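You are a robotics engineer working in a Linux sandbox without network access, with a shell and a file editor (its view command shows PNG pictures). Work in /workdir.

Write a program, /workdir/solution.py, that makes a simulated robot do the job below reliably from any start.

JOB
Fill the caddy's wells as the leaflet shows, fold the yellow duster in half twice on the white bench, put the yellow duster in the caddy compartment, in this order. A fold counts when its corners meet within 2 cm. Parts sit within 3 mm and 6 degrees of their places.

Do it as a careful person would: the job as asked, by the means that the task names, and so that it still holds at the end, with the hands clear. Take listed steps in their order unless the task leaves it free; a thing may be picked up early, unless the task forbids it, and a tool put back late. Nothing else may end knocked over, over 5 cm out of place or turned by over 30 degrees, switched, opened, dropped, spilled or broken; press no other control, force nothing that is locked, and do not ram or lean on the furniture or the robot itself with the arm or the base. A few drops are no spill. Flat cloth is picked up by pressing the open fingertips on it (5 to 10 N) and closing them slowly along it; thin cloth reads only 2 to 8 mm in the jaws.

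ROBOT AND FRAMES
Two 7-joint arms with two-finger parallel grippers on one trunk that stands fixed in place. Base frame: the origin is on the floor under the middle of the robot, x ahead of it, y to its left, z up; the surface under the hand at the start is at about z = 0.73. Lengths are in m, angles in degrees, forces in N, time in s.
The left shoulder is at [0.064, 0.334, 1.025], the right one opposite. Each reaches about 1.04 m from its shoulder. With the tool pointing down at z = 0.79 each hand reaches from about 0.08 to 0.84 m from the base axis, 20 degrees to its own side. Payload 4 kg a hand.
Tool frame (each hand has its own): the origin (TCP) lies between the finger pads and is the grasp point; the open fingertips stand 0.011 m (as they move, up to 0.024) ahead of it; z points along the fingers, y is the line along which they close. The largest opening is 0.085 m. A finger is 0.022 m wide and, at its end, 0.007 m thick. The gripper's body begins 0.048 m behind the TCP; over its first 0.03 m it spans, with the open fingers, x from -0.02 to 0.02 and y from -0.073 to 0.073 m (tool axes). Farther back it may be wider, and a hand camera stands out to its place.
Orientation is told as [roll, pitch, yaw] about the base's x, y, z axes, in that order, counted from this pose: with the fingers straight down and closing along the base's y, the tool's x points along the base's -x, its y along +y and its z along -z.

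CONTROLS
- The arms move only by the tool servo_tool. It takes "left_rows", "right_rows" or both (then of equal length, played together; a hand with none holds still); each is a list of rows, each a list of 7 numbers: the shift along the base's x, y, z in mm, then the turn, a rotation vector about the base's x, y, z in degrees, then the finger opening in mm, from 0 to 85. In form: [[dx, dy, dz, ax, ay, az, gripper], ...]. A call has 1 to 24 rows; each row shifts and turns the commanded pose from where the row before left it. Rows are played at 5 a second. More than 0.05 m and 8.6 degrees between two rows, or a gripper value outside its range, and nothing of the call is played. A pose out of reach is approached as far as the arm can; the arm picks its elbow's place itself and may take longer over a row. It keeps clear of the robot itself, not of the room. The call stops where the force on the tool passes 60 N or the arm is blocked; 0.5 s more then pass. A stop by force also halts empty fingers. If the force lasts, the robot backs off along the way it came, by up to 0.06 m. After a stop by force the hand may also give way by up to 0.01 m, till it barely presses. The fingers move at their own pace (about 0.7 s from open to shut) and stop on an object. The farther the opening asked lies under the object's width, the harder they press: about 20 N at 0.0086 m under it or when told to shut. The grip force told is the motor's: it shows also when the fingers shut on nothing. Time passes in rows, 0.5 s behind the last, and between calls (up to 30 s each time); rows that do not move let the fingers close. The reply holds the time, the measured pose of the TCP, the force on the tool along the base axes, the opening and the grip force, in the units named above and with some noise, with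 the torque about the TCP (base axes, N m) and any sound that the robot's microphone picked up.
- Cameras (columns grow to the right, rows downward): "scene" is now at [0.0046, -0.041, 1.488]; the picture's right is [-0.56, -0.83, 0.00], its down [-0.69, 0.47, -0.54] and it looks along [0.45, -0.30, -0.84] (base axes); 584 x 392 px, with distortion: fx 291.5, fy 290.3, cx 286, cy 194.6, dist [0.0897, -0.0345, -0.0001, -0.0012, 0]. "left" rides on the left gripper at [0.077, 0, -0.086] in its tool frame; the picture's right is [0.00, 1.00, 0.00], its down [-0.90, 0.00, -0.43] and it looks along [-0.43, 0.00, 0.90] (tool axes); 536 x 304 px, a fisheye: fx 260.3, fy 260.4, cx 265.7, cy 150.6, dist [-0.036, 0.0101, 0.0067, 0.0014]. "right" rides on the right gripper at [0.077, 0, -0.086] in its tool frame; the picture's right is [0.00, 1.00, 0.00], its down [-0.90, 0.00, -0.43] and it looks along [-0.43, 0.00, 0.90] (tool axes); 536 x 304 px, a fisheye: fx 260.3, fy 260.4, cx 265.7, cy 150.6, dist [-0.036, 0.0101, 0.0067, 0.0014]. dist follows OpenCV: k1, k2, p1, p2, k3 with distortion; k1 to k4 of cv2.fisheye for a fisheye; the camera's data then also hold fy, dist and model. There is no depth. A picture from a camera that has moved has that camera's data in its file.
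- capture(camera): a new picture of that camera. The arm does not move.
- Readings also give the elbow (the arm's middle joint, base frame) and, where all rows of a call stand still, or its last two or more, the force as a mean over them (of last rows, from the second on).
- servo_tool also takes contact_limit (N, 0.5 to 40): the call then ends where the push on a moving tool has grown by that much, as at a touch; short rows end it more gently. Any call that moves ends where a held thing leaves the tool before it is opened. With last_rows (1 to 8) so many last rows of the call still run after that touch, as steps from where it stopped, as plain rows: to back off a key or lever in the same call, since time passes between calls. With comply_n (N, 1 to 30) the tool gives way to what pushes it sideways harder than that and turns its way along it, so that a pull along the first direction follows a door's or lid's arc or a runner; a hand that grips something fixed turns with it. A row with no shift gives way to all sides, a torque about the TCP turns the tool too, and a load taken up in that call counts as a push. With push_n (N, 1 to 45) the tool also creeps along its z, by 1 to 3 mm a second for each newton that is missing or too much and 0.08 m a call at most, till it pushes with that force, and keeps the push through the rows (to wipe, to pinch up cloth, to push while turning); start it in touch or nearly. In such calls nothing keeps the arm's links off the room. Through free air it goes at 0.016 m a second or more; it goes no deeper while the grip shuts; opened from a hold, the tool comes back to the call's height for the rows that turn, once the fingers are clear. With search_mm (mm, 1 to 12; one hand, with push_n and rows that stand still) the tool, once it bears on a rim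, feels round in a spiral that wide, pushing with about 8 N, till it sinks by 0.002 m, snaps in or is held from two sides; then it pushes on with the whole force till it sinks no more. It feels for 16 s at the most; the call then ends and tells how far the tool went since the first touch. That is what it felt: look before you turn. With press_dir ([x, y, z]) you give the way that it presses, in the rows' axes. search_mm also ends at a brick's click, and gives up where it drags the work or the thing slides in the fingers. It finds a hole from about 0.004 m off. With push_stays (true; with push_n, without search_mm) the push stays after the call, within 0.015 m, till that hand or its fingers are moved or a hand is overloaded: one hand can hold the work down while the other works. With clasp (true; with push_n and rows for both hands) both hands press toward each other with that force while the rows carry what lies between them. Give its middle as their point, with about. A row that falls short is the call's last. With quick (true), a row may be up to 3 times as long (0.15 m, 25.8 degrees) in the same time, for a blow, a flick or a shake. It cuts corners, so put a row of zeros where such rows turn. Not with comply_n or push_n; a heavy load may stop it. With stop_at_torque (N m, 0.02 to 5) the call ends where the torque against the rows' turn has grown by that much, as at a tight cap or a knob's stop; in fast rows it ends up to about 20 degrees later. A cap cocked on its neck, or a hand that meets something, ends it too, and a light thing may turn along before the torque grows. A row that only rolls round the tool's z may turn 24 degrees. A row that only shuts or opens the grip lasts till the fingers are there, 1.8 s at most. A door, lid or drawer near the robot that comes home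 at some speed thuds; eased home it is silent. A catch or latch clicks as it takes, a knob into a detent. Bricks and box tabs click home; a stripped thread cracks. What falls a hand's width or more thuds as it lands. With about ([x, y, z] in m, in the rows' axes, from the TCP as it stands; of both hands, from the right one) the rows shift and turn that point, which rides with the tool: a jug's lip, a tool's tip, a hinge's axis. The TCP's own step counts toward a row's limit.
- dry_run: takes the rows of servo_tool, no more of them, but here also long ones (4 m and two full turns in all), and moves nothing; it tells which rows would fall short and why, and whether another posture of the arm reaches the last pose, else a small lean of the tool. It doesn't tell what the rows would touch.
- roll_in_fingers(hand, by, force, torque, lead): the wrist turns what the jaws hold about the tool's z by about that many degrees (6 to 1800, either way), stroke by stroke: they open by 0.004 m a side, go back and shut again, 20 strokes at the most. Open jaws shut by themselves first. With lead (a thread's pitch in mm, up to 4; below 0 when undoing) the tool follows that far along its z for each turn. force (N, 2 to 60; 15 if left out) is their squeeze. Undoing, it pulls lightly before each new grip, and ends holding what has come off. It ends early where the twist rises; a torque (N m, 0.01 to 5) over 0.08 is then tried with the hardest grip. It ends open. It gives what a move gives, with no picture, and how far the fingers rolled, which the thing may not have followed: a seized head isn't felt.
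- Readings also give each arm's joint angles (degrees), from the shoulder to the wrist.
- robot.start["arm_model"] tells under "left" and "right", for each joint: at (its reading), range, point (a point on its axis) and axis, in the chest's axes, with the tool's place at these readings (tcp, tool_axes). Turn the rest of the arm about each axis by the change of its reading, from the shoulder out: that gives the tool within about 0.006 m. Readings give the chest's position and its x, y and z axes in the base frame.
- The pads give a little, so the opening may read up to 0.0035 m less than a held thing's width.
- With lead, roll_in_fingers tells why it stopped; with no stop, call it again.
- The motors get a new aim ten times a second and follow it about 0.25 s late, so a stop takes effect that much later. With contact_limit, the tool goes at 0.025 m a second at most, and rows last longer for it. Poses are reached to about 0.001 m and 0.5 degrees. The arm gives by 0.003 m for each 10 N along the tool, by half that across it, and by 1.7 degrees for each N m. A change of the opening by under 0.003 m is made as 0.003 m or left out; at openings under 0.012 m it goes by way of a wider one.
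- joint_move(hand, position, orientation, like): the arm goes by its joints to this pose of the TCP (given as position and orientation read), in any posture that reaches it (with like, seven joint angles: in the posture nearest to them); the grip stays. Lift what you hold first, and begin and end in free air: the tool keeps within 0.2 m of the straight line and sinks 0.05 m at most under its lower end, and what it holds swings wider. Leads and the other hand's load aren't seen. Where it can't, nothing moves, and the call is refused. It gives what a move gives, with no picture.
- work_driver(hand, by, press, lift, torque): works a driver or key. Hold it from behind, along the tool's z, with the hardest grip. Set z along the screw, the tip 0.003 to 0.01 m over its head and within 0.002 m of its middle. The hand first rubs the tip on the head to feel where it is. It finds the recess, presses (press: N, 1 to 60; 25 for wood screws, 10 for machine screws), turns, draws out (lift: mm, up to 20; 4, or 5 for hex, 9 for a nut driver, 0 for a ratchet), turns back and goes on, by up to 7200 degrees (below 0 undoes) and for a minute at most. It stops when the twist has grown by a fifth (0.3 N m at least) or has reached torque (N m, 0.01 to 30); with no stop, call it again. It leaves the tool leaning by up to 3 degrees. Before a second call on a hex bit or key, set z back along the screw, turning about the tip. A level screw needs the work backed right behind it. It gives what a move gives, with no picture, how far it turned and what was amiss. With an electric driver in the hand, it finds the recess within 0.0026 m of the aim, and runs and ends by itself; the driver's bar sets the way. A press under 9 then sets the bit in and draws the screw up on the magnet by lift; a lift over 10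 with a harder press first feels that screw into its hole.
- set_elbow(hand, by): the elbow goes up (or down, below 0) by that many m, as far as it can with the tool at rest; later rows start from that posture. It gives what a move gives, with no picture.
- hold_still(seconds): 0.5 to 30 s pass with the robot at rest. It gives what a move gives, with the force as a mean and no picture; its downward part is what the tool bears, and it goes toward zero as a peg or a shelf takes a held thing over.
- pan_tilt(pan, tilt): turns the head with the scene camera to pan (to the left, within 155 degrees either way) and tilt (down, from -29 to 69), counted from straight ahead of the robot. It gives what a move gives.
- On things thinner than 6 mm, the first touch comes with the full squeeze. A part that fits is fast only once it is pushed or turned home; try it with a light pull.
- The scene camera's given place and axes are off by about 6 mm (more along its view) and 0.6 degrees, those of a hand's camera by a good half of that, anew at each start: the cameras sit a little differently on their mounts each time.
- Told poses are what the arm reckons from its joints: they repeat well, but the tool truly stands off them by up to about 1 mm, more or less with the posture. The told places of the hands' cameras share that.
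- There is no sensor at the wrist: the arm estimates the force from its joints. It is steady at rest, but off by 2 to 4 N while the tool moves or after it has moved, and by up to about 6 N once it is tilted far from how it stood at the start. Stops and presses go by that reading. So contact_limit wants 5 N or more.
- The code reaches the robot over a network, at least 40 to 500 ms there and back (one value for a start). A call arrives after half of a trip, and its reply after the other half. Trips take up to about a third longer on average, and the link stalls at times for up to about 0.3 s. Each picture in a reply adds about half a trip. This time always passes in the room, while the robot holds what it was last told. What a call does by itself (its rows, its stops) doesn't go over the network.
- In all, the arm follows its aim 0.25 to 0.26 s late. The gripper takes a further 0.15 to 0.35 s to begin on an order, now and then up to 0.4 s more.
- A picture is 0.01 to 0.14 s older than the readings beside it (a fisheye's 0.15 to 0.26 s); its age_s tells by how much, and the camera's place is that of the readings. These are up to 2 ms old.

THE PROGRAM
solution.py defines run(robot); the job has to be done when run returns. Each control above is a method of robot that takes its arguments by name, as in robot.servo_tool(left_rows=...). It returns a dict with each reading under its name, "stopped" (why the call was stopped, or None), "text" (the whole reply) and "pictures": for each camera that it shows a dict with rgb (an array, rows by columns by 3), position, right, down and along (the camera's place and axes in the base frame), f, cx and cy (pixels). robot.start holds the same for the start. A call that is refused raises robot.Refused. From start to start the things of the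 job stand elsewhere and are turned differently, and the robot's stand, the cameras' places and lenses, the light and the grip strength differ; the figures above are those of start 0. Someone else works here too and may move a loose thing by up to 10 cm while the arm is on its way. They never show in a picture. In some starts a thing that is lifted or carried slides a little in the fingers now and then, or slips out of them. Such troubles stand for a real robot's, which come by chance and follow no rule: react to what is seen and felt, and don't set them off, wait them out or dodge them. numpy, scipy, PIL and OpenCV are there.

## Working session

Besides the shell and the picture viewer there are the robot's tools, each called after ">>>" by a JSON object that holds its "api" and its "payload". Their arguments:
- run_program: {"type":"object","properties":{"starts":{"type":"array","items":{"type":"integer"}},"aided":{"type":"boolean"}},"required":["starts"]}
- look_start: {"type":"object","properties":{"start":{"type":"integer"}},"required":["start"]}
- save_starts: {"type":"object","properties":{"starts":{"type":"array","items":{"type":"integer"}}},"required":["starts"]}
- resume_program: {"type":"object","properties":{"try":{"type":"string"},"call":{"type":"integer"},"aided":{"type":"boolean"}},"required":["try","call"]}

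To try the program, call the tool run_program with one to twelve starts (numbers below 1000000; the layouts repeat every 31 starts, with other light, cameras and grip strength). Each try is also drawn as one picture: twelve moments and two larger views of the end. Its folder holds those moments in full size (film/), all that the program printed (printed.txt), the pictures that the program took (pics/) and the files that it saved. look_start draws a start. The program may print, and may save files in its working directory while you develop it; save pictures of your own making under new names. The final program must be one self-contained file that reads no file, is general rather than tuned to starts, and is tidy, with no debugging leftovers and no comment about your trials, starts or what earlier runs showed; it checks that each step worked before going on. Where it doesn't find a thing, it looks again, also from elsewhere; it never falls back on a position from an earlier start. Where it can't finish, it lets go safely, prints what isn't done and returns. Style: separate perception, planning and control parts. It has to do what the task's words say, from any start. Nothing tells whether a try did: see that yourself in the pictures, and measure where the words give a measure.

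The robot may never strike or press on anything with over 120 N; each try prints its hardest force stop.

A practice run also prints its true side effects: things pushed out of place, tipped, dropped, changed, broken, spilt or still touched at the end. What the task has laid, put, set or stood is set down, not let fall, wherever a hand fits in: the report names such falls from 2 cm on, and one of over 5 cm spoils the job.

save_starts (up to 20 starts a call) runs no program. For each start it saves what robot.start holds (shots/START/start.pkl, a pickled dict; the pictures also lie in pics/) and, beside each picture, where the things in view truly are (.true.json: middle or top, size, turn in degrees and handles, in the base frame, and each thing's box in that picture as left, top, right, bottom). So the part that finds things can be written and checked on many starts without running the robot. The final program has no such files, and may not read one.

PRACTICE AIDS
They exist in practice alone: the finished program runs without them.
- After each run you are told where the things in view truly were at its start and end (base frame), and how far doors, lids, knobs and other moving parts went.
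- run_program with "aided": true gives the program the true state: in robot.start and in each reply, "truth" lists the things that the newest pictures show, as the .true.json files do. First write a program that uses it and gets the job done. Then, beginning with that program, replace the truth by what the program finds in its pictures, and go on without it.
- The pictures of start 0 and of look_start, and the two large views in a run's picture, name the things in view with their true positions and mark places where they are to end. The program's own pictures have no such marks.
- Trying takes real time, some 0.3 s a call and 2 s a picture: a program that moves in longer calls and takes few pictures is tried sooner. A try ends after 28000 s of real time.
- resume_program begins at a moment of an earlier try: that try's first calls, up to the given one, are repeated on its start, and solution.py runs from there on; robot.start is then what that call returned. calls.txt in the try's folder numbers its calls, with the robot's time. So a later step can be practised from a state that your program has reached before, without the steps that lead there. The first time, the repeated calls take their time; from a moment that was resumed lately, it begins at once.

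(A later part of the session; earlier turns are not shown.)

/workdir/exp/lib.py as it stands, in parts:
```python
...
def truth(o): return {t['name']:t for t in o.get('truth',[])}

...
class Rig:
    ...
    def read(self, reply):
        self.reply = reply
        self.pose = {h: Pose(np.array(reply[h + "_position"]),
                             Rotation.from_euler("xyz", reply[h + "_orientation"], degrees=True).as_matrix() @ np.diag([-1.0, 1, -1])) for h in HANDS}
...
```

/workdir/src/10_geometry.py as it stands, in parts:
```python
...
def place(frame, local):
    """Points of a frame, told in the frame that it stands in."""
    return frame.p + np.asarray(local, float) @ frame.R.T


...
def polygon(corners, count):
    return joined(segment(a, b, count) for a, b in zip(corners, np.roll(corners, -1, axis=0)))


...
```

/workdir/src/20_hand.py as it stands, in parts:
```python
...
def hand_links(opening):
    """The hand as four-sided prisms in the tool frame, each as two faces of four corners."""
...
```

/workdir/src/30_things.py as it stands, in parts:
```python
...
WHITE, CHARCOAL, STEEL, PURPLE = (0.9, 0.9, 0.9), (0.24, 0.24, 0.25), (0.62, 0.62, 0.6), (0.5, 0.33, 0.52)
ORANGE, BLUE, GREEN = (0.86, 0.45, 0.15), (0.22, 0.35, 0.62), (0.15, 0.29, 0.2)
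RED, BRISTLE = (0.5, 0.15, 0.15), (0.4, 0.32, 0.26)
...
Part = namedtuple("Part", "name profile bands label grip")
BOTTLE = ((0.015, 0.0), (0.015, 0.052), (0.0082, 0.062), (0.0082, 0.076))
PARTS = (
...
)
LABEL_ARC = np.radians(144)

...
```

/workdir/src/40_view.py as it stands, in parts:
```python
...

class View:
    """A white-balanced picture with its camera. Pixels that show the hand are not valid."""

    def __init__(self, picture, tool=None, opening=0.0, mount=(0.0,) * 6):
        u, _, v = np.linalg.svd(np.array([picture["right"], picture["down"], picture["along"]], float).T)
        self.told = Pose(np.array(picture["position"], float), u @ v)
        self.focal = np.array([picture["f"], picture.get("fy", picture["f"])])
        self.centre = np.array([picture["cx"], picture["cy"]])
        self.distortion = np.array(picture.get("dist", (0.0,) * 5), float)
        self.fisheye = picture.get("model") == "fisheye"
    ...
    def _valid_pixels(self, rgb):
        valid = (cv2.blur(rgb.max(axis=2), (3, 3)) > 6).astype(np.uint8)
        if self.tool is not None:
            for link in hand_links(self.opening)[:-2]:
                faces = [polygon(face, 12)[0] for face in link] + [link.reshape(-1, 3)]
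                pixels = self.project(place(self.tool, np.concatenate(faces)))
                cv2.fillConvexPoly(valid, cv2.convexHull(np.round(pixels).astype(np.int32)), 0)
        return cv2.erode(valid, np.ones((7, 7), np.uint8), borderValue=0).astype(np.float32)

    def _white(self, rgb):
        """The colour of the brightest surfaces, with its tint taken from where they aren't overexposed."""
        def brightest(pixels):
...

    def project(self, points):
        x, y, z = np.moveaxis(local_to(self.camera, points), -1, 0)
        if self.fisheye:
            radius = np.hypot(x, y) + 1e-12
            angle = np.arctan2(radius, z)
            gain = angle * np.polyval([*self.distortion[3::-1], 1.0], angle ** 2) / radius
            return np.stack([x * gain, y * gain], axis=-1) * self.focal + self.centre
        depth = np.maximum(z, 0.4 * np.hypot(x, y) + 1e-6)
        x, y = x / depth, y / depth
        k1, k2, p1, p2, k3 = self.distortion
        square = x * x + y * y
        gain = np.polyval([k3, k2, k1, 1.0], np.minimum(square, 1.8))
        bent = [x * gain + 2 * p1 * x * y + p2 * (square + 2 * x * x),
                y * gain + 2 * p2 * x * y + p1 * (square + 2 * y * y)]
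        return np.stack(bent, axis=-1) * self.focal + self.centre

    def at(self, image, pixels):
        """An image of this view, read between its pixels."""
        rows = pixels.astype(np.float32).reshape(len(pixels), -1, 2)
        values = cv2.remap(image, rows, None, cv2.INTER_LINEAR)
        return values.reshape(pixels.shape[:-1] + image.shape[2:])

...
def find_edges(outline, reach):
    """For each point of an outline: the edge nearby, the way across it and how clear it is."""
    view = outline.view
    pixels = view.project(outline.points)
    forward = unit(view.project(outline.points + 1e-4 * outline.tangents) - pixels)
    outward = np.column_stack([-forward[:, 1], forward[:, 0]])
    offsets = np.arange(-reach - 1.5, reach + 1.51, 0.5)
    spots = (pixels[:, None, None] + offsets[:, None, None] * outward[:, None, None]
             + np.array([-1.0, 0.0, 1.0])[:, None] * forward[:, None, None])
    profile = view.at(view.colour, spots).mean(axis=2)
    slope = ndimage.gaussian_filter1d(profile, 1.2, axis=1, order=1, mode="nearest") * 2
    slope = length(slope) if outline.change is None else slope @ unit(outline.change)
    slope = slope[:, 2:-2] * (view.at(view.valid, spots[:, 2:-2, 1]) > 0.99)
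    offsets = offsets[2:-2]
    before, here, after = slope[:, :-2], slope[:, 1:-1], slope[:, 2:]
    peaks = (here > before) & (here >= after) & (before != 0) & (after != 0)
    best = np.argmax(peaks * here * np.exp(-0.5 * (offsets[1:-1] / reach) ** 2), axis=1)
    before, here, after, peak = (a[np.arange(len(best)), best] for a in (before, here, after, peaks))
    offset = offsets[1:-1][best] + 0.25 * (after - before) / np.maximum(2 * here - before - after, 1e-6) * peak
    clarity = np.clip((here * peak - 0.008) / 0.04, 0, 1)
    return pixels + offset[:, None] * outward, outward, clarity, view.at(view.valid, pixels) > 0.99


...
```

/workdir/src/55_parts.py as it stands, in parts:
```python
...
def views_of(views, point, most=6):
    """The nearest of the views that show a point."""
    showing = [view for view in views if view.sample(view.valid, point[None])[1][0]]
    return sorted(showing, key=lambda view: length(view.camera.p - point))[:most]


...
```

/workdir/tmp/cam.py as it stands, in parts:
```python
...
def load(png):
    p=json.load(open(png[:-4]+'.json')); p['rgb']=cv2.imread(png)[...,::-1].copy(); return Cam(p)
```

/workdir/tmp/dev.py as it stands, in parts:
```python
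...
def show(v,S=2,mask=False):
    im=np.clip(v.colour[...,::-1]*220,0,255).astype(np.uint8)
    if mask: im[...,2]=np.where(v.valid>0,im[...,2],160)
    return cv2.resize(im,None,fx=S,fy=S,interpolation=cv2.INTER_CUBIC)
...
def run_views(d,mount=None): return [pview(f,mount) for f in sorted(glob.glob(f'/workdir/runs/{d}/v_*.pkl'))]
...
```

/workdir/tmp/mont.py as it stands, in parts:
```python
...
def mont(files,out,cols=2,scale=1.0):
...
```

```bash
cd /workdir && cat exp/b2.py; cat tmp/tab.py tmp/mont.py tmp/r2.sh; cat shots/0/pics/000_scene.true.json | head -c 3000; ls runs | tr '\n' ' '
```

```text
import os, time, numpy as np, cv2, pickle
from scipy.spatial.transform import Rotation as Rot
R0=np.diag([-1.,1.,-1.]); Z=np.array([0,0,1.])
START=int(os.getcwd().split('start')[-1].split('_')[0])
LOG=open('log.txt','w')
def log(*a):
    with np.printoptions(precision=3,suppress=True,linewidth=200): print(*a,file=LOG,flush=True)
def rot(rpy): return Rot.from_euler('xyz',rpy,degrees=True).as_matrix()@R0
def rv(v): return Rot.from_rotvec(v).as_matrix()
def unit(v): v=np.array(v,float); return v/np.linalg.norm(v)
def wrap(a): return (a+np.pi)%(2*np.pi)-np.pi
def frame(cam,tilt=0):
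    """cam: horizontal direction of the camera side; tilt>0 leans the wrist away from the camera side"""
    x=unit([cam[0],cam[1],0]); z=-Z; y=np.cross(z,x); t=np.radians(tilt)
    return np.column_stack([x*np.cos(t)-z*np.sin(t),y,z*np.cos(t)+x*np.sin(t)])
def split(R):
    ax=np.cross(-Z,R[:,2]); n=np.linalg.norm(ax); v=ax/n*np.arctan2(n,-R[2,2]) if n>1e-9 else ax
    x=rv(-v)@R[:,0]; return v,np.arctan2(x[1],x[0])
def join(v,psi): return rv(v)@frame([np.cos(psi),np.sin(psi)])
SH={'left':np.array([0.06,0.33,1.025]),'right':np.array([0.06,-0.33,1.025])}
def azim(n,p,R): w=p-0.31*R[:,2]-SH[n]; return np.arctan2(w[1],w[0])
def reach(n,p,R): return np.linalg.norm(p-0.31*R[:,2]-SH[n])
def tip(w): return 0.011+np.sqrt(0.0575**2-(0.037-(0.0854-w)/2)**2)-0.044
def truth(o): return {t['name']:t for t in o.get('truth',[])}
class Two:
    def __init__(s,robot):
        s.r=robot; s.p={};s.R={};s.cp={};s.cR={};s.g={}; s.upd(robot.start); s.sync()
        for n in SH:
            w=s.o[n+'_gripper_width']; s.g[n]=0 if w<0.012 else min(85,w*1000)
    def upd(s,o):
        s.o=o
        for n in SH: s.p[n]=np.array(o[n+'_position']); s.R[n]=rot(o[n+'_orientation'])
    def sync(s,ns=SH):
        for n in ns: s.cp[n]=s.p[n].copy(); s.cR[n]=s.R[n].copy()
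    def say(s,t,ns=SH):
        for n in ns: log(t,n,'t',s.o['time'],'p',s.p[n],'err',(s.p[n]-s.cp[n])*1000,'w',s.o[n+'_gripper_width'],'gf',s.o[n+'_gripper_force'],'f',s.o[n+'_ft_force'],'q',np.round(s.o[n+'_joint angles']).astype(int))
    def send(s,rows,**kw):
        k=len(next(iter(rows.values())))
        for i in range(0,k,24):
            o=s.r.servo_tool(**{n+'_rows':[[float(x) for x in r] for r in R[i:i+24]] for n,R in rows.items()},**kw); s.upd(o)
            if o['stopped'] or 'push_n' in kw: s.sync(rows)
            if o['stopped']: log('stopped',o['stopped'][:150]); break
            for n in rows:
                if i+24>=k and np.linalg.norm(s.p[n]-s.cp[n])>0.012: log('SHORT',n,s.p[n]-s.cp[n]); s.sync([n])
            ex=[l for l in o['text'].split('\n') if not l.startswith(('left','right','time','chest','head','stops'))]
            if ex: log('  text',ex)
        return o
    def path(s,poses,**kw):
        rows={}
        for n,P in poses.items():
            p,R=s.cp[n],s.cR[n]; rows[n]=[]
            for q,Q in P:
                rows[n].append([*((q-p)*1000),*Rot.from_matrix(Q@R.T).as_rotvec(degrees=True),s.g[n]]); p,R=q,Q
            s.cp[n],s.cR[n]=p,R
        return s.send(rows,**kw)
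    def go(s,goals,step=0.04,g=None,**kw):
        D={};k=1
        for n,(q,Q) in goals.items():
            if g is not None: s.g[n]=g
            p,R=s.cp[n],s.cR[n]; q=np.array(q,float); Q=R if Q is None else Q
            v0,a0=split(R); v1,a1=split(Q)
            t0=wrap(a0-azim(n,p,R)); q7=np.radians(s.o[n+'_joint angles'][6])*(-1 if n=='left' else 1)
            t0=q7+wrap(t0-q7); t1=wrap(a1-azim(n,q,Q))
            da=t1-t0+wrap(azim(n,q,Q)-azim(n,p,R))
            if np.abs(R-Q).max()<0.3 and abs(da)>3: da=wrap(da)
            D[n]=(p,q,v0,v1,a0,da)
            k=max(k,int(np.ceil(max(np.linalg.norm(q-p)/step,np.degrees(np.hypot(np.linalg.norm(v1-v0),da))/7.5))))
        return s.path({n:[(p+(q-p)*t,join(v0+(v1-v0)*t,a0+da*t)) for t in np.arange(1,k+1)/k] for n,(p,q,v0,v1,a0,da) in D.items()},**kw)
    def by(s,d,ns=SH,**kw): return s.go({n:(s.cp[n]+d,None) for n in ns},**kw)
    def grip(s,g,k=1,ns=SH,**kw):
        rows={n:[[0,0,0,0,0,0,x] for x in np.linspace(s.g[n],g,k+1)[1:]] for n in ns}
        for n in ns: s.g[n]=g
        return s.send(rows,**kw)
    def cloth(s,tag='',cam='scene'):
        o=s.r.capture(camera=cam); d=truth(o).get('yellow duster')
        if not d: log(tag,'not seen'); return
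        c=np.array(d['own_corners']); D=np.linalg.norm(c[:,None]-c[None],axis=2)*1000
        log(tag,c.tolist(),d['top_z'],d['lies_open'],'d01 d23 d03 d12 d02 d13',np.round([D[0,1],D[2,3],D[0,3],D[1,2],D[0,2],D[1,3]])); return c
    def pinch(s,pts,Rs,w,force=7,k=5,z=0.731):
        goal={}
        for n in pts:
            R=Rs[n]; low=np.array([0.011*np.sign(-R[2,0]) if abs(R[2,0])>0.03 else 0,0,tip(w/1000)])
            goal[n]=np.array([pts[n][0],pts[n][1],z])-R@low
        s.go({n:(goal[n]+Z*0.07,Rs[n]) for n in pts},g=w)
        s.go({n:(goal[n]+Z*0.003,Rs[n]) for n in pts},step=0.02); s.say('over',pts)
        s.grip(w,6,pts,push_n=force,press_dir=[0,0,-1]); s.say('pressed',pts)
        s.grip(0,k,pts,push_n=force,press_dir=[0,0,-1]); s.say('closed',pts)
        s.grip(0,3,pts); s.say('closed2',pts)
    def hang(s,height,head,end,turn,run,drop=0.0,name='',lean=0,spread=0):
        p0={n:s.cp[n].copy() for n in SH}; R0_={n:s.cR[n].copy() for n in SH}
        k0={n:p0[n]+R0_[n][:,2]*0.02 for n in SH}; m=(k0['left']+k0['right'])/2
        def at(xy,z,a,ln=0,sp=spread):
            T=rv(Z*a); out={}
            for n in SH:
                k=np.array([xy[0],xy[1],m[2]+z])+T@(k0[n]-m+unit(k0[n]-m)*sp); R=rv(np.cross(Z,head)*np.radians(ln))@T@R0_[n]
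                d=SH[n]-k; d[2]=0; ax=np.cross(Z,unit(d))
                for e in np.arange(0,50,0.5):
                    Q=rv(ax*np.radians(e))@R
                    if reach(n,k-Q[:,2]*0.02,Q)<0.715: break
                out[n]=(k-Q[:,2]*0.02,Q)
            return out
        def play(L):
            s.path({n:[l[n] for l in L] for n in SH})
        play([at(m,height*t,0,0,spread*t) for t in np.linspace(0,1,12)[1:]]); s.say('up'); s.cloth(name+'up','left')
        a=np.array(end)-np.array(head)*run
        k=int(max(np.linalg.norm(a[:2]-m[:2])/0.012,abs(np.degrees(turn))/4,1))+1
        play([at(m[:2]+(a[:2]-m[:2])*t,height,turn*t) for t in np.linspace(0,1,k+1)[1:]]); s.say('carried')
        play([at(a+np.array(head)*run*t,height+(drop-height)*t,turn,lean*t) for t in np.linspace(0,1,21)[1:]]); s.say('down');s.cloth(name+'down','left')
    def pinch2(s,pts,Rs,w,force=7,z=0.731,per=2,dw=6,unload=0.0015,go=True):
        goal={}; ns=list(pts)
        for n in pts:
            R=Rs[n]; low=np.array([0.011*np.sign(-R[2,0]) if abs(R[2,0])>0.03 else 0,0,tip(w/1000)])
            goal[n]=np.array([pts[n][0],pts[n][1],z])-R@low
        s.go({n:(goal[n]+Z*0.04,Rs[n]) for n in pts},g=w); s.grip(w,2,ns)
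        s.go({n:(goal[n]+Z*0.003,Rs[n]) for n in pts},step=0.012); s.grip(w,2,ns)
        s.grip(w,6,ns,push_n=force,press_dir=[0,0,-1]); s.say('pressed',pts)
        ws=list(np.arange(w-dw,11,-dw))+[0]; rows={n:[] for n in ns}; pw=w
        for x in ws:
            for n in ns:
                d=-s.R[n][:,2]*(tip(x/1000)-tip(pw/1000))*1000/per
                rows[n]+=[[d[0],d[1],d[2]+0.001,0,0,0,x]]*per
            pw=x
        for n in ns:
            rows[n]+=[[0,0,0.001,0,0,0,0]]*2+[[0,0,unload*1000,0,0,0,0]]+[[0,0,0.001,0,0,0,0]]*2; s.g[n]=0
            s.cp[n]=s.cp[n]+np.sum(rows[n],0)[:3]/1000
        s.send(rows); s.say('closed2',pts)
    def pinch3(s,pts,Rs,w,force=7,z=0.731,per=2,wend=18,raise_=0.003):
        goal={}; ns=list(pts)
        for n in pts:
            R=Rs[n]; low=np.array([0.011*np.sign(-R[2,0]) if abs(R[2,0])>0.03 else 0,0,tip(w/1000)])
            goal[n]=np.array([pts[n][0],pts[n][1],z])-R@low
        s.go({n:(goal[n]+Z*0.04,Rs[n]) for n in pts},g=w); s.grip(w,2,ns)
        s.go({n:(goal[n]+Z*0.003,Rs[n]) for n in pts},step=0.012); s.grip(w,2,ns)
        if force:
            s.grip(w,6,ns,push_n=force,press_dir=[0,0,-1]); s.say('pressed',pts)
        ws=np.linspace(w,wend,int(round((w-wend)/7))+1)[1:]; rows={n:[] for n in ns}; pw=w
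        for x in ws:
            for n in ns:
                d=-s.R[n][:,2]*(tip(x/1000)-tip(pw/1000))*1000/per
                rows[n]+=[[d[0],d[1],d[2],0,0,0,x]]*per
            pw=x
        for n in ns:
            rows[n]+=[[0,0,0,0,0,0,wend]]*2+[[0,0,raise_*500 if force else 0,0,0,0,wend]]*2+[[0,0,0,0,0,0,0]]*4; s.g[n]=0
            s.cp[n]=s.cp[n]+np.sum(rows[n],0)[:3]/1000
        s.send(rows); s.firm(ns)
    def firm(s,ns=SH):
        """waits until the fingers have stopped"""
        for i in range(6):
            w0={n:s.o[n+'_gripper_width'] for n in ns}; s.upd(s.r.hold_still(seconds=1.0))
            if all(abs(s.o[n+'_gripper_width']-w0[n])<0.0003 for n in ns): break
        s.say('firm',ns)
class Ridge:
    def __init__(s,T,spread=0.002):
        s.T=T; s.R0={n:T.cR[n].copy() for n in SH}; s.k0={n:T.cp[n]+s.R0[n][:,2]*0.02 for n in SH}; s.m=(s.k0['left']+s.k0['right'])/2
        s.st=np.array([s.m[0],s.m[1],0,0,0,0,0.]); s.sp=spread
    def at(s,v):
        x,y,z,a,lx,ly,sp=v; T=rv(Z*a); out={}
        for n in SH:
            k=np.array([x,y,s.m[2]+z])+T@(s.k0[n]-s.m+unit(s.k0[n]-s.m)*sp); R=rv(np.cross(Z,[lx,ly,0]))@T@s.R0[n]
            d=SH[n]-k; d[2]=0; ax=np.cross(Z,unit(d))
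            for e in np.arange(0,50,0.5):
                Q=rv(ax*np.radians(e))@R
                if reach(n,k-Q[:,2]*0.02,Q)<0.715: break
            out[n]=(k-Q[:,2]*0.02,Q)
        return out
    def via(s,*W,step=0.012):
        L=[]
        for w in W:
            v=s.st.copy()
            if 'xy' in w: v[:2]=w['xy'][:2]
            if 'z' in w: v[2]=w['z']
            if 'a' in w: v[3]=w['a']
            if 'lean' in w: v[4:6]=w['lean'][:2]
            v[6]=w.get('sp',s.sp); d=v-s.st
            k=int(max(np.linalg.norm(d[:3])/w.get('step',step),np.degrees(np.linalg.norm(d[3:6]))/4,0))+1
            L+=[s.at(s.st+d*t) for t in np.arange(1,k+1)/k]; s.st=v
        return s.T.path({n:[l[n] for l in L] for n in SH})
class Edge:
    """edge pinch: the inner fingertip pins the cloth, the outer one pushes the edge"""
    def __init__(s,T,pts,Rs,d,G,t,F,gap=0.012,z=0.730,bias=0.0,wend=14):
        s.T=T; s.ns=ns=list(pts); s.d=d; w0=G+gap; s.R0=Rs; ax=np.cross(d,Z)
        def pose(n,w,P):
            R=rv(ax*(np.arctan(t/(w+0.007))+np.radians(bias)))@Rs[n]; sg=np.sign(R[:,1]@d)
            low=np.array([0.011*np.sign(-Rs[n][2,0]) if abs(Rs[n][2,0])>0.03 else 0,sg*w/2,tip(w)])
            return P-R@low,R
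        P={n:np.r_[(pts[n]+d*G)[:2],z+t] for n in ns}
        T.go({n:pose(n,w0,P[n]+Z*0.04) for n in ns},g=w0*1000); T.grip(w0*1000,2,ns)
        T.go({n:pose(n,w0,P[n]+Z*0.004) for n in ns},step=0.012); T.grip(w0*1000,2,ns)
        T.grip(w0*1000,6,ns,push_n=F,press_dir=[0,0,-1]); T.say('pressed',ns)
        for n in ns: P[n][2]+=T.p[n][2]-pose(n,w0,P[n])[0][2]-SINK*F
        ws=np.linspace(w0,wend/1000,int(round((w0*1000-wend)/6))+1)[1:]; rows={n:[] for n in ns}
        for n in ns:
            p,R=T.cp[n],T.cR[n]
            for w in ws:
                q,Q=pose(n,w,P[n]); r=np.r_[(q-p)*1000,Rot.from_matrix(Q@R.T).as_rotvec(degrees=True)]; p,R=q,Q
                rows[n]+=[[*(r*0),w*1000],[*r,w*1000]]
            up=0.0003*F+0.0005
            rows[n]+=[[0,0,0,0,0,0,wend],[0,0,up*1000,0,0,0,wend]]+[[*(d*wend/2),0,0,0,0]]+[[0,0,0,0,0,0,0]]*3; T.g[n]=0
            T.cp[n],T.cR[n]=p+Z*up+d*wend/2000,R
        T.send(rows); T.firm(ns)
        s.k={n:np.r_[P[n][:2],z] for n in ns}
        s.loc={n:T.cR[n].T@(s.k[n]-T.cp[n]) for n in ns}; s.Q={n:T.cR[n].copy() for n in ns}
        s.st=np.zeros(5); s.m=np.mean([s.k[n] for n in ns],0)
    def at(s,v):
        A=rv(Z*v[3]); out={}
        for n in s.ns:
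            k=s.m+v[:3]+A@(s.k[n]-s.m); R=A@rv(np.cross(Z,s.d)*v[4])@s.Q[n]
            dd=SH[n]-k; dd[2]=0; ax=np.cross(Z,unit(dd))
            for e in np.arange(0,50,0.5):
                Q=rv(ax*np.radians(e))@R
                if reach(n,k-Q@s.loc[n],Q)<0.715: break
            out[n]=(k-Q@s.loc[n],Q)
        return out
    def via(s,*W,step=0.012):
        L=[]
        for w in W:
            v=s.st.copy()
            if 'xy' in w: v[:2]=w['xy'][:2]-s.m[:2]
            if 'z' in w: v[2]=w['z']
            if 'a' in w: v[3]=w['a']
            if 'lean' in w: v[4]=np.radians(w['lean'])
            d=v-s.st
            k=int(max(np.linalg.norm(d[:3])/w.get('step',step),np.degrees(np.linalg.norm(d[3:]))/5,0))+1
            L+=[s.at(s.st+d*t) for t in np.arange(1,k+1)/k]; s.st=v
        return s.T.path({n:[l[n] for l in L] for n in s.ns})
SINK=0.0
import json,sys,pickle,glob,os
import numpy as np
def truth(s):
    T={}
    for c in ('scene','left','right'):
        f=f'shots/{s}/pics/000_{c}.true.json'
        if os.path.exists(f):
            for t in json.load(open(f))['things']: T.setdefault(t['name'],t)
    return T
if __name__=='__main__':
  for s in map(int,sys.argv[1:]):
    T=truth(s); d=pickle.load(open(f'shots/{s}/start.pkl','rb'))
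    print('---',s,d['left_position'],d['left_orientation'],d['right_position'],d['right_orientation'],d['head pan, tilt'])
    for n,t in sorted(T.items()):
        if 'duster' in n: print('  ',n,t['centre'],[c[:2] for c in t['own_corners']],t['top_z'],t['lies_open'])
        else: print('  ',n,t.get('centre',t.get('top')),t.get('size'),t.get('yaw'),t.get('tilt'),{k:v for k,v in t.items() if k not in('name','centre','top','size','yaw','tilt','box','foot_top_z')} or '')
import sys,cv2,numpy as np
def mont(files,out,cols=2,scale=1.0):
    ims=[cv2.imread(f) if isinstance(f,str) else f for f in files]
    ims=[cv2.resize(i,None,fx=scale,fy=scale,interpolation=cv2.INTER_CUBIC) for i in ims]
    h=max(i.shape[0] for i in ims);w=max(i.shape[1] for i in ims)
    rows=(len(ims)+cols-1)//cols
    M=np.zeros((rows*h,cols*w,3),np.uint8)
    for k,i in enumerate(ims):
        r,c=divmod(k,cols);M[r*h:r*h+i.shape[0],c*w:c*w+i.shape[1]]=i
    cv2.imwrite(out,M)
if __name__=='__main__':
    mont(sys.argv[4:],sys.argv[1],int(sys.argv[2]),float(sys.argv[3]))
date; for d in $(ls -d runs/$1_start* | sed 's/.*start//' | sort -n); do d=runs/$1_start$d; echo ${d#*start} $(grep -h ^variant $d/log.txt) "shorts $(grep -c ^SHORT $d/log.txt)"; grep -hE "^(REL|stopped|EXC)" $d/log.txt | uniq | sed 's/REL/ /' | cut -c1-${2:-110}; done
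{"time_s": 0.0, "things": [{"name": "wooden caddy", "centre": [0.359, -0.197, 0.752], "size": [0.24, 0.24, 0.026], "yaw": -90.0, "tilt": 0, "foot_top_z": [0.739, 0.765], "box": [201, 173, 322, 286]}, {"name": "green wax pot", "centre": [0.449, -0.031, 0.752], "size": [0.041, 0.041, 0.044], "yaw": -7.0, "tilt": 0, "foot_top_z": [0.73, 0.773], "box": [182, 219, 202, 240]}, {"name": "orange polish bottle", "centre": [0.666, -0.066, 0.768], "size": [0.03, 0.03, 0.076], "yaw": 56.0, "tilt": 0, "foot_top_z": [0.73, 0.806], "box": [171, 162, 180, 179]}, {"name": "blue polish bottle", "centre": [0.438, -0.352, 0.768], "size": [0.03, 0.03, 0.076], "yaw": -85.0, "tilt": 0, "foot_top_z": [0.73, 0.806], "box": [286, 167, 296, 187]}, {"name": "white swab tube", "centre": [0.556, -0.043, 0.764], "size": [0.027, 0.027, 0.069], "yaw": -9.0, "tilt": 0, "foot_top_z": [0.73, 0.799], "box": [171, 187, 187, 207]}, {"name": "red buffing brush", "centre": [0.605, -0.049, 0.766], "size": [0.026, 0.026, 0.072], "yaw": -137.0, "tilt": 0, "foot_top_z": [0.73, 0.802], "box": [166, 176, 182, 192]}, {"name": "yellow duster", "centre": [0.426, -0.558, 0.73], "corners": [[0.285, -0.665, 0.731], [0.535, -0.692, 0.731], [0.559, -0.444, 0.731], [0.309, -0.417, 0.731]], "top_z": 0.731, "own_corners": [[0.309, -0.417, 0.731], [0.285, -0.665, 0.731], [0.535, -0.692, 0.731], [0.559, -0.444, 0.731]], "lies_open": 1.0, "box": [293, 121, 399, 203]}, {"name": "white bench", "top": [0.497, -0.377, 0.73], "size": [0.71, 0.58], "yaw": -90.0}, {"name": "caddy compartment", "top": [0.333, -0.197, 0.745], "size": [0.222, 0.17], "yaw": -90.0}, {"name": "polishing project board", "centre": [0.402, -0.197, 0.734], "size": [0.26, 0.33, 0.009], "yaw": -90.0, "tilt": 0, "foot_top_z": [0.73, 0.739], "box": [188, 159, 325, 290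]}, {"name": "polishing kit leaflet", "centre": [0.686, -0.347, 0.863], "size": [0.42, 0.193, 0.265], "yaw": -90.0, "tilt": 0, "foot_top_z": [0.73, 0.995], "box": [155, 30, 314, 181]}, {"name": "primer can", "centre": [0.717, -0.677, 0.809], "size": [0.052, 0.052, 0.158], "yaw": -105.0, "tilt": 0, "foot_top_z": [0.73, 0.888], "box": [312, 53, 331, 100]}]}003_start6 004_start0 005_start0 005_start12 005_start9 006_start39 006_start8 007_start101 007_start132 007_start163 007_start39 007_start70 007_start8 008_start101 008_start132 008_start163 008_start194 008_start225 008_start256 008_start287 008_start39 008_start70 008_start8 009_start101 009_start39 009_start70 009_start8 010_start101 010_start132 010_start163 010_start194 010_start225 010_start256 010_start287 010_start318 010_start349 010_start39 010_start70 010_start8 011_start101 011_start132 011_start163 011_start39 011_start70 011_start8 012_start101 012_start132 012_start163 012_start39 012_start70 012_start8 013_start101 013_start132 013_start163 013_start39 013_start70 013_start8 014_start101 014_start132 014_start163 014_start39 014_start70 014_start8 015_start101 015_start132 015_start163 015_start39 015_start70 015_start8 016_start39 016_start70 017_start101 017_start39 017_start70 017_start8 018_start101 018_start132 018_start163 018_start39 018_start70 018_start8 019_start101 019_start132 019_start163 019_start39 019_start70 019_start8 020_start101 020_start132 020_start163 020_start39 020_start70 020_start8 021_start8 022_start101 022_start132 022_start163 022_start39 022_start70 022_start8 023_start0 023_start1 023_start14 023_start16 023_start19 023_start20 023_start26 023_start27 023_start3 023_start5 023_start6 023_start9 
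```

```bash
cd /workdir && cat tmp/prof.py; cat tmp/t.py; cat tmp/lay2.py; python3 tmp/lay2.py
```

```text
from dev import *
import sys
GAM=float(sys.argv[1])
M=pickle.load(open('tmp/m23.pkl','rb')); D={s:run_views(f'023_start{s}',M[s])[3:-1] for s in M}; out=[]
for V in D.values():
    for v in V: v.colour=(v.colour**GAM/GAM**.5).astype(np.float32)
P0={0:[(.0185,0),(.0193,.001),(.0193,.032),(.0204,.0322),(.0204,.0425),(.0195,.0437)],1:[(.014,0),(.0148,.001),(.0148,.052),(.0135,.056),(.0082,.062),(.0082,.0757)],3:[(.0128,0),(.013,.058),(.0131,.0687)],4:[(.0104,0),(.0106,.04),(.0102,.047),(.0128,.064),(.0108,.069)]}
for i,prof in P0.items():
    p=PARTS[i]._replace(profile=tuple(prof))
    for it in range(4):
        A=[];Y=[];W=[];E=[];pr=np.array(p.profile); n=len(pr)
        for s in M:
          for nm in ([p.name] if i!=1 else [p.name,PARTS[2].name]):
            t=tab.truth(s)[nm]
            if t['tilt']: continue
            b=np.array(t['centre'])-UP*t['size'][2]/2; b[2]=0.73 if b[2]<.735 else .739
            V=views_of(D[s],b+UP*.03); x,f=refine_part(V,p,upright(*b,0),(.002,.002,1e-5,1e-5,1e-5,1e-5),reaches=(3,2)); E.append([f.share,f.scatter,*(x.p-b)[:2]*1000])
            for v in V:
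                c=part_edges(p,local_to(x,v.camera.p)); o=placed_outline(v,x,c); e,nn,cl,sh=find_edges(o,2); px=v.project(o.points)
                rad=unit(level(c[0])); dr=np.sum((v.project(o.points+rad*1e-3)-px)*nn,1); dz=np.sum((v.project(o.points+UP*1e-3)-px)*nn,1); m=np.sum((e-px)*nn,1)
                H=np.column_stack([np.interp(c[0][:,2],pr[:,1],np.eye(n)[k]) for k in range(n)])
                A.append(np.column_stack([H*dr[:,None],(H*dz[:,None])[:,1:]])); Y.append(m); W.append(cl/(1+(m/.6)**2)**2)
        A=np.vstack(A);Y=np.concatenate(Y);W=np.concatenate(W)
        d=np.linalg.solve(A.T*W@A+np.diag([3]*n+[30]*(n-1)),A.T*W@Y)/1000
        pr[:,0]+=d[:n]; pr[1:,1]+=d[n:]; pr[:,1]=np.maximum.accumulate(pr[:,1]-np.arange(n)*1e-4)+np.arange(n)*1e-4; p=p._replace(profile=tuple(map(tuple,pr)))
    print(p.name,(pr*1000).round(2).tolist(),np.mean(E,0)[:2].round(3),np.std(E,0)[2:].round(2))
from dev import *
import time
M=pickle.load(open('tmp/m23.pkl','rb'))
for s in M:
    T=tab.truth(s); V=run_views(f'023_start{s}',M[s])[3:-1]; B=tframe(T['white bench']); g=Grid(B,(-0.3,0.27),(-0.365,0.38),0.003); t0=time.time()
    free=~((g.local[...,0]>0.09)&(g.local[...,1]<0.245)); o=[]
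    for p in PARTS:
        t=T[p.name]; R=[check_part(V,p,x) for x in part_guesses(V,p,g,free)]
        err=[length(place(x,UP*height_of(p)/2)-t['centre'])*1000 for x,_ in R]; k=int(np.argmax([q for _,q in R]))
        o.append('%d e%.1f t%d q%.2f/%.2f'%(k,err[k],np.degrees(np.arccos(min(1,R[k][0].R[2,2]))),R[k][1],max([q for (x,q),e in zip(R,err) if e>8 or x.R[:,2]@R[k][0].R[:,2]<.5]+[0])))
    print(s,' | '.join(o),round(time.time()-t0,1))
import sys; sys.path.insert(0,'tmp')
from tab import *
for s in range(31):
    T=truth(s); b=T['white bench']; a=np.radians(b['yaw']+90); M=np.array([[np.cos(a),np.sin(a)],[-np.sin(a),np.cos(a)]])
    f=lambda p:np.round((np.array(p)[...,:2]-b['top'][:2])@M.T*1000).astype(int)
    o=[]
    for n in ['polishing kit leaflet','polishing project board','wooden caddy','yellow duster','green wax pot','orange polish bottle','blue polish bottle','white swab tube','red buffing brush']:
        t=T.get(n)
        if not t: o.append('-'); continue
        x=f(t['centre']); e=''
        if n in('polishing kit leaflet','polishing project board','wooden caddy'): e='/%d'%((t['yaw']-b['yaw']+180)%360-180)
        elif 'duster' in n:
            c=f(t['own_corners']); e='/%d'%np.degrees(np.arctan2(*(c[3]-c[0])[::-1]))
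        elif t.get('tilt'): e='T%d'%t['tilt']
        o.append('%d,%d%s'%(*x,e))
    print(s,'AB'[b['yaw']>-60],' | '.join(o))
0 A 189,30/0 | -95,180/0 | -138,180/0 | -71,-181/-6 | -48,346 | 169,311 | -59,25 | 59,334 | 108,328
1 A 189,30/0 | -112,179/2 | -145,90/178 | -78,-127/-1 | 44,1T2 | -86,281 | 145,344 | 24,329 | -143,284
2 B 190,30/0 | -94,180/0 | -137,180/0 | -78,-126/-1 | 16,98 | 57,3T2 | -45,332 | 146,323 | -4,13
3 B 189,30/0 | -95,180/0 | -138,180/0 | -78,-127/-1 | 173,288 | 16,13 | 76,337 | 53,91 | 38,214
4 B 190,30/0 | -99,211/-2 | -142,213/-2 | -88,-200/-13 | 42,295 | 167,276 | -143,27 | 37,109 | 8,198
5 B 189,30/0 | -103,194/-1 | -146,88/97 | -78,-127/-1 | -90,319 | 52,73 | -12,320 | 136,327 | -100,257
6 B 190,30/0 | -94,180/0 | -168,197/-94 | -107,-168/4 | 37,228 | 39,1T90 | -17,6 | 117,315 | 207,319
7 B 189,30/0 | -98,206/1 | -141,204/1 | -78,-127/-1 | 44,-33T1 | 30,36 | 13,314 | 35,151 | 148,300
8 B 190,30/0 | -109,148/2 | -151,147/2 | -107,-151/-1 | 25,252 | 43,26 | 23,137 | 81,323 | 23,337
9 A 189,30/0 | -95,180/0 | -138,180/0 | -63,-166/0 | 134,297 | 47,134 | 51,23 | -7,24 | 50,361
10 B 188,30/0 | -95,180/0 | -142,149/-178 | -127,-187/-2 | 38,191 | 54,-2 | 43,343 | 59,250 | 144,328
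11 B 189,30/0 | -93,173/-2 | -136,174/-2 | -78,-127/-1 | 32,179 | 37,269 | 122,328 | -8,-8 | 56,-2
12 A 189,30/0 | -95,180/0 | -136,221/4 | -79,-194/2 | 43,1 | -100,54 | 61,281 | 29,125 | 198,321
13 B 189,30/0 | -95,181/0 | -153,175/8 | -88,-161/-7 | 41,141 | 63,23 | 37,288 | 109,342 | 166,279
14 B - | -95,181/0 | -138,180/0 | -84,-149/0 | 54,185 | 12,21 | 55,284 | 137,293 | -16,361
15 A 189,30/0 | -95,180/0 | -138,180/0 | -78,-127/-1 | 108,308 | 27,146 | 32,349 | -28,15 | -43,339
16 B - | -94,180/0 | -170,173/-4 | -131,-176/2 | 59,245 | 59,54 | 9,306 | 106,298T90 | 6,163
17 A 189,30/0 | -94,167/3 | -137,165/3 | -78,-126/-1 | 121,299 | 38,170 | -5,-11 | 32,90 | 35,276
18 B 190,30/0 | -115,186/-1 | -158,187/-1 | -78,-126/-1 | 43,1T2 | 8,126 | 172,295 | 95,300 | 18,286
19 B - | -95,180/0 | -151,101/-168 | -78,-127/-1 | 105,339 | 45,125 | -36,302 | 99,286 | 64,-35
20 B 189,30/0 | -104,209/2 | -147,206/2 | -78,-127/-1 | 116,321 | 34,141 | 28,41T90 | 1,20 | 28,205
21 B 180,35/0 | -107,189/0 | -150,190/0 | -78,-126/-1 | 37,244 | 37,89 | 16,150 | 13,-28T1 | 34,27
22 B 173,40/0 | -107,166/1 | -150,165/1 | -77,-185/-3 | 24,216 | -24,-6 | 23,277 | 107,324 | 40,45
23 B 190,30/0 | -94,180/0 | -137,180/0 | -78,-126/-1 | 25,255 | 18,73 | 14,4T2 | 148,281 | -40,341
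24 B 190,30/0 | -94,180/0 | -136,211/-94 | -78,-190/4 | 153,298 | 47,25 | 37,288 | -28,52 | 37,172
25 A 189,30/0 | - | -138,180/0 | -124,-115/8 | 47,157 | 176,287 | 37,288 | 117,305 | 59,2
26 B 189,30/0 | -94,180/0 | -138,180/0 | -107,-168/-6 | 27,274 | 11,9T90 | -164,338 | -49,26 | 106,321
27 A 189,30/0 | -95,180/0 | -138,180/0 | -78,-126/-1 | 40,328T17 | 19,211 | 144,296 | 35,93 | 49,-8T4
28 B 190,30/0 | -114,204/-1 | -158,174/-90 | -78,-127/-1 | 21,225 | 18,152 | 20,311 | 95,275 | -6,16
29 B 184,33/1 | -104,175/1 | -147,174/1 | -83,-197/-7 | 23,207 | 29,69 | 49,305 | -30,340 | 25,7
30 A - | -95,180/0 | -138,180/0 | -78,-127/-1 | 62,298 | 39,-20 | -61,333 | 57,170 | -2,346
```

```bash
cd /workdir && python3 - <<'P'
import re
f='src/30_things.py'; s=open(f).read()
a=s.index('BOTTLE = '); b=s.index('LABEL_ARC')
s=s[:a]+'''BOTTLE = ((0.0137, 0.0), (0.0148, 0.001), (0.015, 0.0524), (0.0137, 0.0558), (0.0086, 0.0621), (0.0084, 0.0753))
POT = ((0.0185, 0.0), (0.0195, 0.0007), (0.0195, 0.0316), (0.0206, 0.0322), (0.0206, 0.0426))
TUBE = ((0.0128, 0.0), (0.0131, 0.0685))
BRUSH = ((0.0105, 0.0), (0.011, 0.040), (0.0102, 0.047), (0.0136, 0.0643), (0.011, 0.0692))
PARTS = (
    Part("green wax pot", POT, ((0.032, GREEN), (1.0, CHARCOAL)), (0.010, 0.0256, WHITE), 0.047),
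    Part("orange polish bottle", BOTTLE, ((1.0, ORANGE),), (0.022, 0.040, WHITE), 0.050),
    Part("blue polish bottle", BOTTLE, ((1.0, BLUE),), (0.022, 0.040, WHITE), 0.050),
    Part("white swab tube", TUBE, ((1.0, WHITE),), (0.0425, 0.045, PURPLE), 0.052),
    Part("red buffing brush", BRUSH, ((0.039, RED), (0.047, STEEL), (1.0, BRISTLE)), None, 0.050),
)
'''+s[b:]
open(f,'w').write(s)
f='src/40_view.py'; s=open(f).read()
s=s.replace('''    profile = view.at(view.colour, spots).mean(axis=2)
''','''    light = (view.at(view.colour, spots) ** GAMMA).mean(axis=2)
    profile = light / (GAMMA * (light.mean(axis=1, keepdims=True) + 0.01) ** (1 - 1 / GAMMA))
''')
s=s.replace('''class View:
''','''GAMMA = 2.2


class View:
''')
s=s.replace('''        if self.tool is not None:
            for link in hand_links(self.opening)[:-2]:
                faces = [polygon(face, 12)[0] for face in link] + [link.reshape(-1, 3)]
                pixels = self.project(place(self.tool, np.concatenate(faces)))
                cv2.fillConvexPoly(valid, cv2.convexHull(np.round(pixels).astype(np.int32)), 0)
        return cv2.erode(valid, np.ones((7, 7), np.uint8), borderValue=0).astype(np.float32)
''','''        if self.tool is not None:
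            for link in hand_links(self.opening)[:-2]:
                faces = [polygon(face, 12)[0] for face in link] + [link.reshape(-1, 3)]
                cv2.fillConvexPoly(valid, self._hull(place(self.tool, np.concatenate(faces))), 0)
        return cv2.erode(valid, np.ones((7, 7), np.uint8), borderValue=0).astype(np.float32)

    def _hull(self, points):
        return cv2.convexHull(np.round(np.clip(self.project(points), -2000, 2000)).astype(np.int32))
''')
s=s.replace('''    def project(self, points):
''','''    def without(self, bodies):
        """The same picture, not valid where these clouds of points show."""
        view, covered = copy.copy(self), np.zeros(self.valid.shape, np.uint8)
        for points in bodies:
            cv2.fillConvexPoly(covered, self._hull(points), 1)
        view.valid = self.valid * (cv2.dilate(covered, np.ones((5, 5), np.uint8)) == 0)
        return view

    def project(self, points):
''')
open(f,'w').write(s)
P
python3 tmp/t.py
```

```text
0 0 e0.6 t0 q0.54/0.32 | 0 e0.8 t0 q0.67/0.26 | 0 e0.7 t0 q0.69/0.25 | 0 e0.8 t0 q0.74/0.59 | 0 e1.3 t0 q0.76/0.23 2.5
1 0 e0.5 t1 q0.60/0.27 | 0 e0.8 t0 q0.72/0.28 | 0 e0.8 t0 q0.84/0.36 | 0 e0.8 t0 q0.71/0.65 | 0 e1.0 t0 q0.76/0.29 2.2
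3 0 e0.6 t0 q0.72/0.31 | 0 e0.3 t0 q0.81/0.18 | 0 e0.6 t0 q0.79/0.27 | 0 e0.8 t0 q0.73/0.47 | 0 e1.0 t0 q0.81/0.16 2.4
5 0 e0.9 t0 q0.61/0.22 | 0 e0.5 t0 q0.68/0.17 | 0 e0.3 t0 q0.78/0.26 | 0 e0.7 t0 q0.82/0.62 | 0 e1.1 t0 q0.75/0.22 2.3
6 0 e1.5 t0 q0.69/0.34 | 3 e1.0 t90 q0.53/0.28 | 0 e1.2 t0 q0.75/0.29 | 0 e1.3 t0 q0.90/0.43 | 0 e0.8 t0 q0.76/0.42 2.0
9 0 e1.1 t0 q0.63/0.32 | 0 e0.8 t0 q0.72/0.22 | 0 e1.3 t0 q0.74/0.28 | 5 e201.3 t89 q0.62/0.62 | 0 e1.0 t0 q0.78/0.26 2.5
14 0 e1.9 t0 q0.63/0.26 | 0 e1.0 t0 q0.77/0.27 | 0 e1.2 t0 q0.80/0.23 | 0 e0.7 t1 q0.77/0.45 | 0 e2.1 t0 q0.75/0.24 2.1
16 0 e2.3 t0 q0.74/0.31 | 0 e2.1 t0 q0.74/0.27 | 0 e1.7 t0 q0.79/0.25 | 6 e542.7 t90 q0.44/0.44 | 0 e2.5 t0 q0.80/0.22 2.2
19 0 e1.4 t0 q0.73/0.25 | 0 e0.7 t0 q0.68/0.23 | 0 e1.2 t0 q0.78/0.25 | 0 e1.0 t0 q0.75/0.43 | 0 e1.8 t0 q0.63/0.24 2.2
20 0 e1.3 t0 q0.75/0.32 | 0 e0.8 t0 q0.76/0.29 | 3 e0.3 t90 q0.54/0.34 | 0 e0.8 t0 q0.76/0.41 | 0 e1.8 t0 q0.74/0.21 2.1
26 0 e1.7 t0 q0.71/0.34 | 3 e0.6 t91 q0.71/0.36 | 0 e5.8 t0 q0.38/0.27 | 0 e1.1 t0 q0.79/0.15 | 0 e1.8 t0 q0.76/0.21 2.0
27 0 e2.0 t12 q0.54/0.29 | 0 e1.0 t0 q0.73/0.20 | 0 e1.3 t0 q0.80/0.26 | 0 e0.6 t0 q0.67/0.34 | 0 e1.8 t4 q0.64/0.24 2.6
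```

```bash
cd /workdir && cat > tmp/t2.py <<'P'
from dev import *
M=pickle.load(open('tmp/m23.pkl','rb')); out=[]
for s in (16,0,6,20):
    T=tab.truth(s); V=run_views(f'023_start{s}',M[s])[3:-1]; c=np.array(T['white swab tube']['centre'])
    for v in views_of(V,c,4):
        x,y=v.project(c[None])[0].astype(int); im=cv2.copyMakeBorder(show(v,1),60,60,60,60,0); out.append(cv2.resize(im[y:y+120,x:x+120],None,fx=2.2,fy=2.2,interpolation=cv2.INTER_CUBIC))
mont(out,'tmp/m.png',4,1)
P
python3 tmp/t2.py
```

```text
(no output)
```

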